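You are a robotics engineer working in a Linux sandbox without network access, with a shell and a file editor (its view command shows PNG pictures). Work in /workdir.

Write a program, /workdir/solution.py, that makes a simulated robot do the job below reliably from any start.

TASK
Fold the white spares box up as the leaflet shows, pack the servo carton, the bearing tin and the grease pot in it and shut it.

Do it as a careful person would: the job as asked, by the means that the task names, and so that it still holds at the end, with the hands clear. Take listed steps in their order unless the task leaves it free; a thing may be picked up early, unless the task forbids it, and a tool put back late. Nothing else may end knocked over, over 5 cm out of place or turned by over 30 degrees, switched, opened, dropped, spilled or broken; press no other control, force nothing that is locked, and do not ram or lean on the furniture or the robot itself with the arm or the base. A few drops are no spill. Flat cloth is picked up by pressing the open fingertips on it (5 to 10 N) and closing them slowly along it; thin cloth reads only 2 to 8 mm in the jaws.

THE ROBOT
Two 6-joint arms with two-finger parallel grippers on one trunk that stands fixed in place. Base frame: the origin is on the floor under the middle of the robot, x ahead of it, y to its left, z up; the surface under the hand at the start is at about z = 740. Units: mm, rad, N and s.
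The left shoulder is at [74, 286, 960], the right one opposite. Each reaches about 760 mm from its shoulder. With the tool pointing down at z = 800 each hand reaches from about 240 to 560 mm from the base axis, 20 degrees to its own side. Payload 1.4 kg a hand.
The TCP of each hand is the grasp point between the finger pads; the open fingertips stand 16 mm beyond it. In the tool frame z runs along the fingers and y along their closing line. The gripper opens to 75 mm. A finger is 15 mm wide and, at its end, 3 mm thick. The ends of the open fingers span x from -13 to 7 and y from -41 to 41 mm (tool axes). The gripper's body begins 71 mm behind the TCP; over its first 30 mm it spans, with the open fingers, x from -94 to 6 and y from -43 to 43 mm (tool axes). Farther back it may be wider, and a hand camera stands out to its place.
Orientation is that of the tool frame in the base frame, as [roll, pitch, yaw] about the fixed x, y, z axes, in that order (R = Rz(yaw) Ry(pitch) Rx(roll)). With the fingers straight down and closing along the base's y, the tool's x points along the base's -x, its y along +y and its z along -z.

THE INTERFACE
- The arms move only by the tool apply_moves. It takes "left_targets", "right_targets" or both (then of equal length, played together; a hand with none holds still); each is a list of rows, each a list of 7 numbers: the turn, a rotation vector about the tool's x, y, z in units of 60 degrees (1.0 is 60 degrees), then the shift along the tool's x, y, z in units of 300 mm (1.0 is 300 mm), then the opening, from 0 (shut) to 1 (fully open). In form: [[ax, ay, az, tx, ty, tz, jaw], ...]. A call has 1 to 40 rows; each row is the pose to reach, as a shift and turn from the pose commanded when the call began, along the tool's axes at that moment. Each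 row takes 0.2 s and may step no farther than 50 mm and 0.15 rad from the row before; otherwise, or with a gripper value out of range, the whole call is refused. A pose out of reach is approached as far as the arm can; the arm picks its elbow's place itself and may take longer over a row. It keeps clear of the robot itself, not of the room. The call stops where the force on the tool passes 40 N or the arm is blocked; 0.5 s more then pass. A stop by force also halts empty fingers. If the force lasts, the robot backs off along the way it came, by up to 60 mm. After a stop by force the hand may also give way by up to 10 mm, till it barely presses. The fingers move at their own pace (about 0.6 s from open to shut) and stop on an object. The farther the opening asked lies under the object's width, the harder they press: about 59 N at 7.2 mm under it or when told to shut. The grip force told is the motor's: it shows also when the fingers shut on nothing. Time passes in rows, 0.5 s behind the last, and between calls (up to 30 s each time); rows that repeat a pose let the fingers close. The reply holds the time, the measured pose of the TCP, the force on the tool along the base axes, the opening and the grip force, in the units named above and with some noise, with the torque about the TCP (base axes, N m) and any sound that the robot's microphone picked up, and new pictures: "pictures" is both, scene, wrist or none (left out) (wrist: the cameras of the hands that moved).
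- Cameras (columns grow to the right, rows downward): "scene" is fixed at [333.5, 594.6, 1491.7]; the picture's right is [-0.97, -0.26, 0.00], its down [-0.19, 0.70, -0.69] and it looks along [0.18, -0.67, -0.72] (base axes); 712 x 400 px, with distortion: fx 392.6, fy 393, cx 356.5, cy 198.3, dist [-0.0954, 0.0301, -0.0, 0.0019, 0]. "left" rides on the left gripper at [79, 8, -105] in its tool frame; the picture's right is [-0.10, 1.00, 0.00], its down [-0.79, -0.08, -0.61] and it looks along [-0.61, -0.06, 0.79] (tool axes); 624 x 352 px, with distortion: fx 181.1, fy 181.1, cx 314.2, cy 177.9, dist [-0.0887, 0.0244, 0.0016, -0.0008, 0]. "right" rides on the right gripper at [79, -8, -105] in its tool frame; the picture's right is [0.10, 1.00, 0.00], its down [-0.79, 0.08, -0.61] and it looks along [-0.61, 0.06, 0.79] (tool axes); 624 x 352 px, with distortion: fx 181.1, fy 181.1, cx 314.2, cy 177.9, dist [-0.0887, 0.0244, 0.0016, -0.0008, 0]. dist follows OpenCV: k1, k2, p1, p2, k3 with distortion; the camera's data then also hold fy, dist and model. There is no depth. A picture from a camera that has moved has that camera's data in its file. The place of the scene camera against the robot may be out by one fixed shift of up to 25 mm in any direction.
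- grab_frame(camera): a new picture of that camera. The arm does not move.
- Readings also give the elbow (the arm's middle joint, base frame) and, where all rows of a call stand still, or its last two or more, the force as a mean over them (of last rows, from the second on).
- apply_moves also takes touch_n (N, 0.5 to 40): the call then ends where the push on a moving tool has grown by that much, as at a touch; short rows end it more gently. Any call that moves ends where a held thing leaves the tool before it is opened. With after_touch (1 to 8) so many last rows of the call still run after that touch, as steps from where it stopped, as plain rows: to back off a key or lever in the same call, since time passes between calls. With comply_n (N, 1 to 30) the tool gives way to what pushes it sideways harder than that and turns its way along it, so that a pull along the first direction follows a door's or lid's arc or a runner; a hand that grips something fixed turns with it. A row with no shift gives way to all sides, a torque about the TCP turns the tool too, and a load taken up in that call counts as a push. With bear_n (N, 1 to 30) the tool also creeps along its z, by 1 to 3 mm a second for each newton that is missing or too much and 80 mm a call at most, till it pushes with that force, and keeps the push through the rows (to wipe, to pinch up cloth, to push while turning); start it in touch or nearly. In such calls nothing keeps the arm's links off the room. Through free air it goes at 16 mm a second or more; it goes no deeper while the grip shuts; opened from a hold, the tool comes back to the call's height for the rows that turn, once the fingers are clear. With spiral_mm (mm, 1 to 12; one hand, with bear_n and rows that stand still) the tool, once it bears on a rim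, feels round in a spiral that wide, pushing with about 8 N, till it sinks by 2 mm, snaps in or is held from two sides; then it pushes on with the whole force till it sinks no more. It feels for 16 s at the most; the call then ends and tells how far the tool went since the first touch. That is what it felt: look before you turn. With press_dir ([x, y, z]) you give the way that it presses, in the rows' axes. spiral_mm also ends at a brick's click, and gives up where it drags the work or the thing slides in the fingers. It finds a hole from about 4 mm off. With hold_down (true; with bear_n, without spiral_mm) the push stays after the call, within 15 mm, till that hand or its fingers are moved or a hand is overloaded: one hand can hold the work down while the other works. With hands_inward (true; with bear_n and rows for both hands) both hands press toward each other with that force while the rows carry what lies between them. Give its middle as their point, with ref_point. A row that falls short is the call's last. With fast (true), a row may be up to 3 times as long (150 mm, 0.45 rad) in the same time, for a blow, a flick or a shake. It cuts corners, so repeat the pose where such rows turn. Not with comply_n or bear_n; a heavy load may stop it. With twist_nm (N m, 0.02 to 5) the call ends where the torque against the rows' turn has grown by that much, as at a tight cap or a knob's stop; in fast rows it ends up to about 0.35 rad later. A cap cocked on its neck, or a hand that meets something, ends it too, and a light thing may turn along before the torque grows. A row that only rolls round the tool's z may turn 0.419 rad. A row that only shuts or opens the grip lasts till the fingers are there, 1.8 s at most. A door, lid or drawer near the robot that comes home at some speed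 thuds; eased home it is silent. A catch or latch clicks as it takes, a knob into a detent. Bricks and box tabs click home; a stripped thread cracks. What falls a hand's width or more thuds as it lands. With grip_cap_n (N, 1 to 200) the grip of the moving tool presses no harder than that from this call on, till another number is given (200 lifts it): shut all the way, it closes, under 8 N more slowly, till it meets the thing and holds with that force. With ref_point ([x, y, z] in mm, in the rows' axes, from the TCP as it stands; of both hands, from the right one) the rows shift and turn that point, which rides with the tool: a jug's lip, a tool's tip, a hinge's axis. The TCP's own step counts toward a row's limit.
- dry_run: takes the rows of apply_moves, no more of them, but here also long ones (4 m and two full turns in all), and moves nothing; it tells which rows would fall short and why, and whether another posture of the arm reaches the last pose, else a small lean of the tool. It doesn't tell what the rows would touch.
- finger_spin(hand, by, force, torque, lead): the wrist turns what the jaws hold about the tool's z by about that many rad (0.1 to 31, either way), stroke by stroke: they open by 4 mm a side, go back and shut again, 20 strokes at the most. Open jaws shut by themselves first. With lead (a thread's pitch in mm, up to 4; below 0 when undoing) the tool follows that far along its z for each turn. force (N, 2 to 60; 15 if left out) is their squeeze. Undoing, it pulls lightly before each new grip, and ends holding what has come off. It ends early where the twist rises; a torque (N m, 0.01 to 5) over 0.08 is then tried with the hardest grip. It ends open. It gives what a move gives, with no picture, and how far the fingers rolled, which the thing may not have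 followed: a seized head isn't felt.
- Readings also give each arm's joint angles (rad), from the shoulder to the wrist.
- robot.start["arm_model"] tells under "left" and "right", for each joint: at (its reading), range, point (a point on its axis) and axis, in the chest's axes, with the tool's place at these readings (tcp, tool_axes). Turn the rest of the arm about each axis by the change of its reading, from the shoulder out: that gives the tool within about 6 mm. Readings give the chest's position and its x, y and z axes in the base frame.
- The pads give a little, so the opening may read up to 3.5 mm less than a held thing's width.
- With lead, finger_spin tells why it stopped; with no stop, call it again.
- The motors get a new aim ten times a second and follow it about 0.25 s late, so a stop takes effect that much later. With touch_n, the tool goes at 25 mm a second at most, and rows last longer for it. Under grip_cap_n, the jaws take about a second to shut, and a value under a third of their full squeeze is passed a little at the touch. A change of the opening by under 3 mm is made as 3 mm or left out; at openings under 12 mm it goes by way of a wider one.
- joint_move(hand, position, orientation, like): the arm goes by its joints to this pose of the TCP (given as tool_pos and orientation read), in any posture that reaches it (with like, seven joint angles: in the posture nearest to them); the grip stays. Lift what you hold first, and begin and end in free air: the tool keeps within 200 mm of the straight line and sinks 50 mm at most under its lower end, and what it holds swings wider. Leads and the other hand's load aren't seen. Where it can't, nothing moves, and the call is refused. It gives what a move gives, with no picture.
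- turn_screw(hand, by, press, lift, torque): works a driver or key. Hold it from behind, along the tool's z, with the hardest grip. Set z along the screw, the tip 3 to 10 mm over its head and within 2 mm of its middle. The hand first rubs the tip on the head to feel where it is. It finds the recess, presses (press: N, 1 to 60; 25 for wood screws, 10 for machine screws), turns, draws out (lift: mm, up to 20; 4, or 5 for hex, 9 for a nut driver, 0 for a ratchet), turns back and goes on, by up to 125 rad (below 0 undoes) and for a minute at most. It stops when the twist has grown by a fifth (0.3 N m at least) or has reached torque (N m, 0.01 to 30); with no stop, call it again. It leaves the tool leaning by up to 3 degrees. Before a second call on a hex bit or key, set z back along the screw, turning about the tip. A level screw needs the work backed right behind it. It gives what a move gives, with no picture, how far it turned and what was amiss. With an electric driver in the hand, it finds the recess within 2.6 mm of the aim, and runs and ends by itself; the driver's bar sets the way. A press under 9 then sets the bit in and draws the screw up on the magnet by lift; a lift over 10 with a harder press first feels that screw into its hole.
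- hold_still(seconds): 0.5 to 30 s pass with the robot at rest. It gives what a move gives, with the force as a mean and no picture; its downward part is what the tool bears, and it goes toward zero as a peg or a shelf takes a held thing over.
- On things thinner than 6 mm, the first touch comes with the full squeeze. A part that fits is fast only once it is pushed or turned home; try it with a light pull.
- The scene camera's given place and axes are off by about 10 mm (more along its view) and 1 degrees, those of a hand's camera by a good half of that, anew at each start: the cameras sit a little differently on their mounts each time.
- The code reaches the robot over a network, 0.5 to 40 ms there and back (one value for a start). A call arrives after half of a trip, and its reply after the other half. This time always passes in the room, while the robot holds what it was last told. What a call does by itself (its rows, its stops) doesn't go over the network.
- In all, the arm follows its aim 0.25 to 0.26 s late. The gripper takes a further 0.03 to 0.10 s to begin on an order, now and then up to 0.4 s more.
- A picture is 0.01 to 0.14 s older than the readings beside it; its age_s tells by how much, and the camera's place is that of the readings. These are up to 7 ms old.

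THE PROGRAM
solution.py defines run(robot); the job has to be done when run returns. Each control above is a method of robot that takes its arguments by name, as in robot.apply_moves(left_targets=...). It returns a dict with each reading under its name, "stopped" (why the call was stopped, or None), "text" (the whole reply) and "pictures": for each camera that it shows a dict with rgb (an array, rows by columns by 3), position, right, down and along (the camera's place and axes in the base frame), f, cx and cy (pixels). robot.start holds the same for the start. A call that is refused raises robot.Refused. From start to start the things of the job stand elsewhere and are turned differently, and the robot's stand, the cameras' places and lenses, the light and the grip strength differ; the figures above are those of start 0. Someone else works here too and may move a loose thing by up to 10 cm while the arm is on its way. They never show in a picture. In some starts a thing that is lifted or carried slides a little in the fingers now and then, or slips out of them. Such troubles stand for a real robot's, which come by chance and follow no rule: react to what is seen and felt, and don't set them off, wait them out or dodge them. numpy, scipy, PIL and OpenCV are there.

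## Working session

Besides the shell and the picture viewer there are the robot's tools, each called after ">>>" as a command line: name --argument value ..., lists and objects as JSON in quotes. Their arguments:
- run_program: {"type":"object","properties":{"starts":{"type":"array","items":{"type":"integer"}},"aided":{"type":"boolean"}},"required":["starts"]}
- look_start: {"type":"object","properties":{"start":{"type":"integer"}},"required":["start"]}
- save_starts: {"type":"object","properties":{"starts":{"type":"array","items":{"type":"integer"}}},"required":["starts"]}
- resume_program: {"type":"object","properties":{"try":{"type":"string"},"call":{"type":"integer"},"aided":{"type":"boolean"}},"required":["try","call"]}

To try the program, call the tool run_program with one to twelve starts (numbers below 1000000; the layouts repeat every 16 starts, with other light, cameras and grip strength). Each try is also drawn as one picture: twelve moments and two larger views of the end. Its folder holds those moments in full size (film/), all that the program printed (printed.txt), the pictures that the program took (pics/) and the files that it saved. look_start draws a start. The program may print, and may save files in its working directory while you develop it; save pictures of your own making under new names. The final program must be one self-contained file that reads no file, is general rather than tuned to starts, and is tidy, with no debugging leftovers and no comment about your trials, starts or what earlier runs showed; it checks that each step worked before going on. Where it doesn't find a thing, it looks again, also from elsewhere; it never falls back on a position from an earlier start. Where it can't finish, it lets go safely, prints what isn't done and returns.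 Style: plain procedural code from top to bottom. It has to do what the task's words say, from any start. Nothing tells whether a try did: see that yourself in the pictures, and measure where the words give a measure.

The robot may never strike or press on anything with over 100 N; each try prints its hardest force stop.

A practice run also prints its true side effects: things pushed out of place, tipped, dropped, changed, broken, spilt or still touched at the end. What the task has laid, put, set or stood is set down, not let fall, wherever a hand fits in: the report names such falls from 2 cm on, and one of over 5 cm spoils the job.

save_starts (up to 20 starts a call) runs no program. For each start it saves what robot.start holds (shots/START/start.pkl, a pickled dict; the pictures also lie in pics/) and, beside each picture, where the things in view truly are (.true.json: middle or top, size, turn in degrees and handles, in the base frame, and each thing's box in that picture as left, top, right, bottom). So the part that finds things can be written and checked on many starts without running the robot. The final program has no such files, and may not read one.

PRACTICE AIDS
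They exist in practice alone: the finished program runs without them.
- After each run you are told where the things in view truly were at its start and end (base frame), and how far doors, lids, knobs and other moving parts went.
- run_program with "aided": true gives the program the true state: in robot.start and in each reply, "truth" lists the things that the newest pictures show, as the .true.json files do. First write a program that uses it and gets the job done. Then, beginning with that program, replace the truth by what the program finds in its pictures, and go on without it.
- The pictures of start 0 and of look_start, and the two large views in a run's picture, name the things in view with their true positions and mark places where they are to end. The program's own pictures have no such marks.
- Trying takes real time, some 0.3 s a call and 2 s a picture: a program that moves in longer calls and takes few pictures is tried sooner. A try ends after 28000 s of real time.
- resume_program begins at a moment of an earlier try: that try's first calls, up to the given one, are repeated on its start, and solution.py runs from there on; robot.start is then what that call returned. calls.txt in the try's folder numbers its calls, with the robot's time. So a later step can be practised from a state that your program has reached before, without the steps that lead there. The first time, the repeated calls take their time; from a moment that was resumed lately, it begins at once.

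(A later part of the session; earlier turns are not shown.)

```bash
cd /workdir; cat runs/056*/out.txt | cut -c1-130 | head -120
```

```text
  touch -8,-121,57 | BE+=85 BE-=77 box=396,-46,161,0 F=43 FE+=74 FE-=82 I=27 S+=74 S-=86 T=10
  50,14,33 F4.0 lag -15 at -11,-96,68 | F=66 FE+=81 FE-=86
  65,14,33 F2.0 lag -4 at -6,-90,72 | F=70 FE+=83
  80,14,33 F2.0 lag -0 at -6,-74,74 | F=81 FE+=87 FE-=88 I=29
  92,14,33 F2.0 lag 1 at -6,-61,73 | F=90 FE+=93 FE-=90 I=32 T=12
  93,28,39 F2.2 lag 5 at -6,-57,70 | FE+=95 I=38 T=15
  93,28,39 F3.0 lag 5 at -6,-57,70 | 
  93,28,39 F3.8 lag 4 at -6,-56,69 | I=40
  93,42,39 F4.5 lag 5 at -6,-54,66 | I=48 S+=76 T=20
  93,42,39 F5.3 lag 3 at -6,-53,65 | FE+=97 I=51
  93,56,39 F5.9 lag 6 at -6,-53,63 | I=55
  93,56,39 F6.9 lag 6 at -6,-52,63 | T=22
  93,56,39 F8.0 lag 5 at -6,-52,62 | I=57
  93,56,39 F8.9 lag 5 at -6,-52,61 | I=59 S+=78
  93,70,39 F9.7 lag 7 at -6,-52,59 | I=67
  93,70,39 F10.9 lag 6 at -6,-52,58 | box=395,-46,161,0 I=69
  93,70,39 F12.0 lag 6 at -6,-52,58 | I=71
  93,70,39 F13.0 lag 5 at -6,-52,57 | I=73 S+=80
OBS t544 460/843 err -2,-1,0 T+21 I-21 FE--8 S--9 FE+-3 S+-5 | F=51 FE+=80 FE-=84 I=39 T=9
CK crease the top of the front 334
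  miss -2,-1,-2 F0,1,0 j0 | box=396,-45,161,0 F=64 FE+=83 FE-=86 I=42 S+=78
  miss -1,-2,-2 F0,1,-2 j44 | F=74 FE+=85 I=51 S-=84 T=13
  miss 0,1,1 F0,0,-3 j73 | F=76 I=71 T=18
  miss 0,3,-2 F0,-2,-4 j73 | I=78 T=20
  miss 0,-1,-6 F0,-1,-6 j73 | F=80 FE+=92 FE-=88
  miss -1,-5,-1 F0,-1,-7 j73 | F=84 FE+=98 I=82 S+=81
  miss 0,-4,0 F0,-2,-7 j73 | 
  miss 0,-1,3 F0,-2,-6 j57 | FE+=89 I=102 S+=85
  miss 0,1,0 F0,-2,-3 j42 | F=88 I=115 S-=86
  miss 0,1,-4 F0,-1,-2 j28 | FE-=90 I=126 S+=87 T=18
!! stopped stopped in row 5 (left hand): the held thing left the tool; the commanded pose is now the 
  -7,-65,22 j21.3 g3 | F=90 I=128 S-=88 T=28
!! stopped stopped in row 3 (left hand): the held thing left the tool; the commanded pose is now the 
  -7,-68,21 j14.4 g5 | box=395,-45,162,0 I=124 T=45
!! stopped stopped in row 3 (left hand): the held thing left the tool; the commanded pose is now the 
  -6,-71,18 j8.4 g48 | box=395,-45,161,0 T=56
  -5,-70,17 j8.4 g48 | I=121 T=58
!! stopped stopped in row 2 (left hand): the force on the tool passed its limit at 40 N (the readings
TROUBLE a move ended early: stopped in row 2 (left hand): the force on the tool passed its limit at 40 N (the readings [('roll_fro
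OBS t600 386/906 err -2,-1,0 F+23 T+12 I-40 FE--9 S--12 FE+-7 S+-13 BE-+5 VIS! | BE-=73 box=397,-20,161,0 F=52 FE+=83 FE-=84 I=74 
  miss 2,-2,-1 F0,1,0 j0 | box=398,-19,161,0 F=55 I=80 S+=84 S-=86
  miss 2,-25,-24 F0,1,-2 j45 | I=82
  miss 2,-25,-24 F1,-1,-6 j44 | S+=86
  miss 1,-42,-43 F1,-2,-7 j71 | FE+=85 I=85
  miss 1,-42,-43 F1,-2,-7 j71 | 
  miss -2,12,0 F0,-2,-4 j74 | F=40 FE+=80 FE-=81 I=74 S+=84
  miss -2,10,2 F0,1,-5 j74 | 
  miss 1,2,3 F0,2,-5 j74 | 
  miss 9,0,15 F0,2,-6 j74 | 
  miss 10,0,15 F0,1,-2 j74 | 
  miss 7,2,14 F0,-1,0 j74 | 
  miss 9,19,19 F0,-2,-6 j56 | F=43
  miss 10,12,5 F0,0,-1 j45 | F=57 FE+=82 FE-=84 S+=82 S-=84 T=20
  miss 10,4,-2 F1,2,1 j44 | F=72 FE+=85 FE-=86 I=70 S+=80 S-=82 T=10
  -16,-78,19 j44.1 g49 | F=62 FE+=83 FE-=84 T=26
  -16,-84,15 j44.1 g49 | F=54 FE+=81 FE-=82 I=73 T=32
  -16,-86,13 j43.7 g48 | F=51 I=75
  -16,-93,7 j37.6 g54 | F=45 FE+=77 FE-=79 I=66 T=37
  -16,-92,7 j37.6 g54 | 
!! stopped stopped in row 6 (left hand): the held thing left the tool; the commanded pose is now the 
  -11,-85,17 j25.1 g2 | box=397,-25,161,0 F=57 FE+=79 I=47 S+=76 S-=78 T=24
  -10,-72,43 | B=4 box=397,-26,161,4 F=82 FE+=87 FE-=87 I=4 S+=74 S-=76 T=6
  -11,-73,34 | B=0 box=395,-25,161,1 F=86
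  -10,-73,32 | box=395,-24,161,1 T=8
OBS t658 512/912 err -2,-2,0 F+29 T+23 I+97 FE-+13 FE++14 VIS! | box=398,-41,161,0 F=52 FE+=75 FE-=76 I=24 T=17
  miss -1,-2,-2 F0,1,0 j0 | box=398,-39,161,0 F=57 FE+=78 FE-=78 I=38 T=23
  miss 1,-2,3 F0,1,-2 j44 | F=52 FE+=75 FE-=76
  miss 5,7,8 F0,-1,-2 j73 | 
  miss 3,3,9 F0,0,-1 j73 | 
  miss 6,12,15 F0,-1,-4 j75 | 
  miss 6,8,14 F0,0,-2 j75 | 
  miss 3,5,11 F0,0,0 j75 | 
  miss 2,6,6 F0,-1,0 j72 | 
  miss 2,5,6 F0,-1,0 j72 | 
  miss 2,5,6 F0,-1,-1 j72 | 
  miss 9,18,17 F0,-2,-6 j56 | I=41
  miss 6,8,5 F0,0,-1 j42 | F=65 FE+=81 FE-=82 I=39
  miss 4,3,-3 F1,2,1 j29 | F=83 FE+=87 FE-=87 I=22 T=16
!! stopped stopped in row 5 (left hand): the held thing left the tool; the commanded pose is now the 
  -9,-79,20 j22.4 g2 | box=392,-53,161,0 F=56 FE+=77 FE-=78 I=29 T=19
!! stopped stopped in row 3 (left hand): the held thing left the tool; the commanded pose is now the 
  -9,-70,22 j14.8 g2 | box=389,-60,161,0 F=61 FE+=79 FE-=80 I=24 T=24
  -7,-70,23 j11.4 g20 | F=67 FE+=81 FE-=82 I=18 T=19
  -6,-68,23 j11.0 g19 | 
  -6,-69,22 j14.1 g9 | F=62 FE-=80 T=24
  -6,-73,16 j25.5 g1 | F=51 FE+=74 FE-=76 I=30
  -8,-79,47 | BE+=83 box=376,-84,161,1 F=18 FE-=74 I=50
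  -8,-81,32 | box=376,-85,161,1 F=0 I=66 T=26
  -8,-81,29 | box=376,-85,161,0 I=80 T=13
OBS t722 571/947 err -2,-2,0 F+47 T+45 I+55 FE-+16 FE++16 VIS! | box=382,-83,161,0 F=21 I=39 T=24
  miss 2,1,0 F0,1,0 j0 | box=383,-81,161,0 F=49 I=55 T=29
  miss 1,-4,3 F0,1,-2 j44 | F=25 I=39 T=24
  miss 0,-2,4 F0,0,-1 j44 | 
  miss 3,7,4 F0,-2,-1 j73 | F=20 I=37
  miss 1,6,4 F0,0,-1 j73 | 
  miss 7,14,16 F0,-2,-4 j75 | F=12 I=31 T=20
  miss 5,10,14 F0,0,-2 j75 | 
  miss 4,5,11 F0,0,0 j75 | F=14
  miss 2,4,4 F0,-1,0 j72 | 
  miss 2,4,5 F0,-1,-1 j72 | 
  miss 2,4,5 F0,0,-1 j72 | 
  miss 8,18,18 F0,-2,-6 j56 | F=9
  miss 1,3,4 F0,0,-1 j42 | F=14
  miss -3,-8,-6 F0,1,2 j29 | 
  -9,-66,10 j22.0 g0 | 
  -9,-70,4 j14.8 g0 | 
  -8,-73,4 j9.9 g0 | 
  -8,-71,3 j9.9 g0 | F=9
  -9,-68,3 j12.9 g0 | 
  -9,-63,6 j24.7 g0 | F=14
  -11,-77,40 | 
  -24,-87,9 | F=10
  -24,-87,6 | F=0
OBS t781 544/1050 err -2,-2,0 F+62 T+53 I+61 FE-+15 S-+4 FE++16 VIS! | F=13
  miss 2,1,5 F0,1,0 j0 | box=384,-79,161,0 F=51 I=51 S-=74 T=29
  miss 1,0,1 F0,1,1 j0 | F=24 I=40 T=24
  miss -2,-6,-1 F0,1,0 j45 | 
  miss -3,-3,0 F0,0,0 j45 | 
  miss 7,8,8 F0,-2,-1 j72 | F=18 I=36 T=22
  miss 3,6,8 F0,-1,0 j72 | 
```

```bash
cd /workdir; ls; wc -l src/*; cat mk.sh
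```

```text
__pycache__
dev
mk.sh
o.sh
pics
rs.py
runs
shots
solution.py
src
start0
  401 src/a_core.py
  471 src/b_vision.py
  200 src/c_poses.py
  261 src/d_ready.py
  312 src/e_fold.py
  228 src/f_lid.py
   91 src/z_dbg.py
 1964 total
#!/bin/bash
# dev build; print() of the job is silenced (goes to out.txt by mishap)
cd /workdir; cat src/[a-z]_*.py > solution.py; echo "print=lambda *a:None" >> solution.py; for a in "$@"; do echo "$a" >> solution.py; done; python -m py_compile solution.py
```

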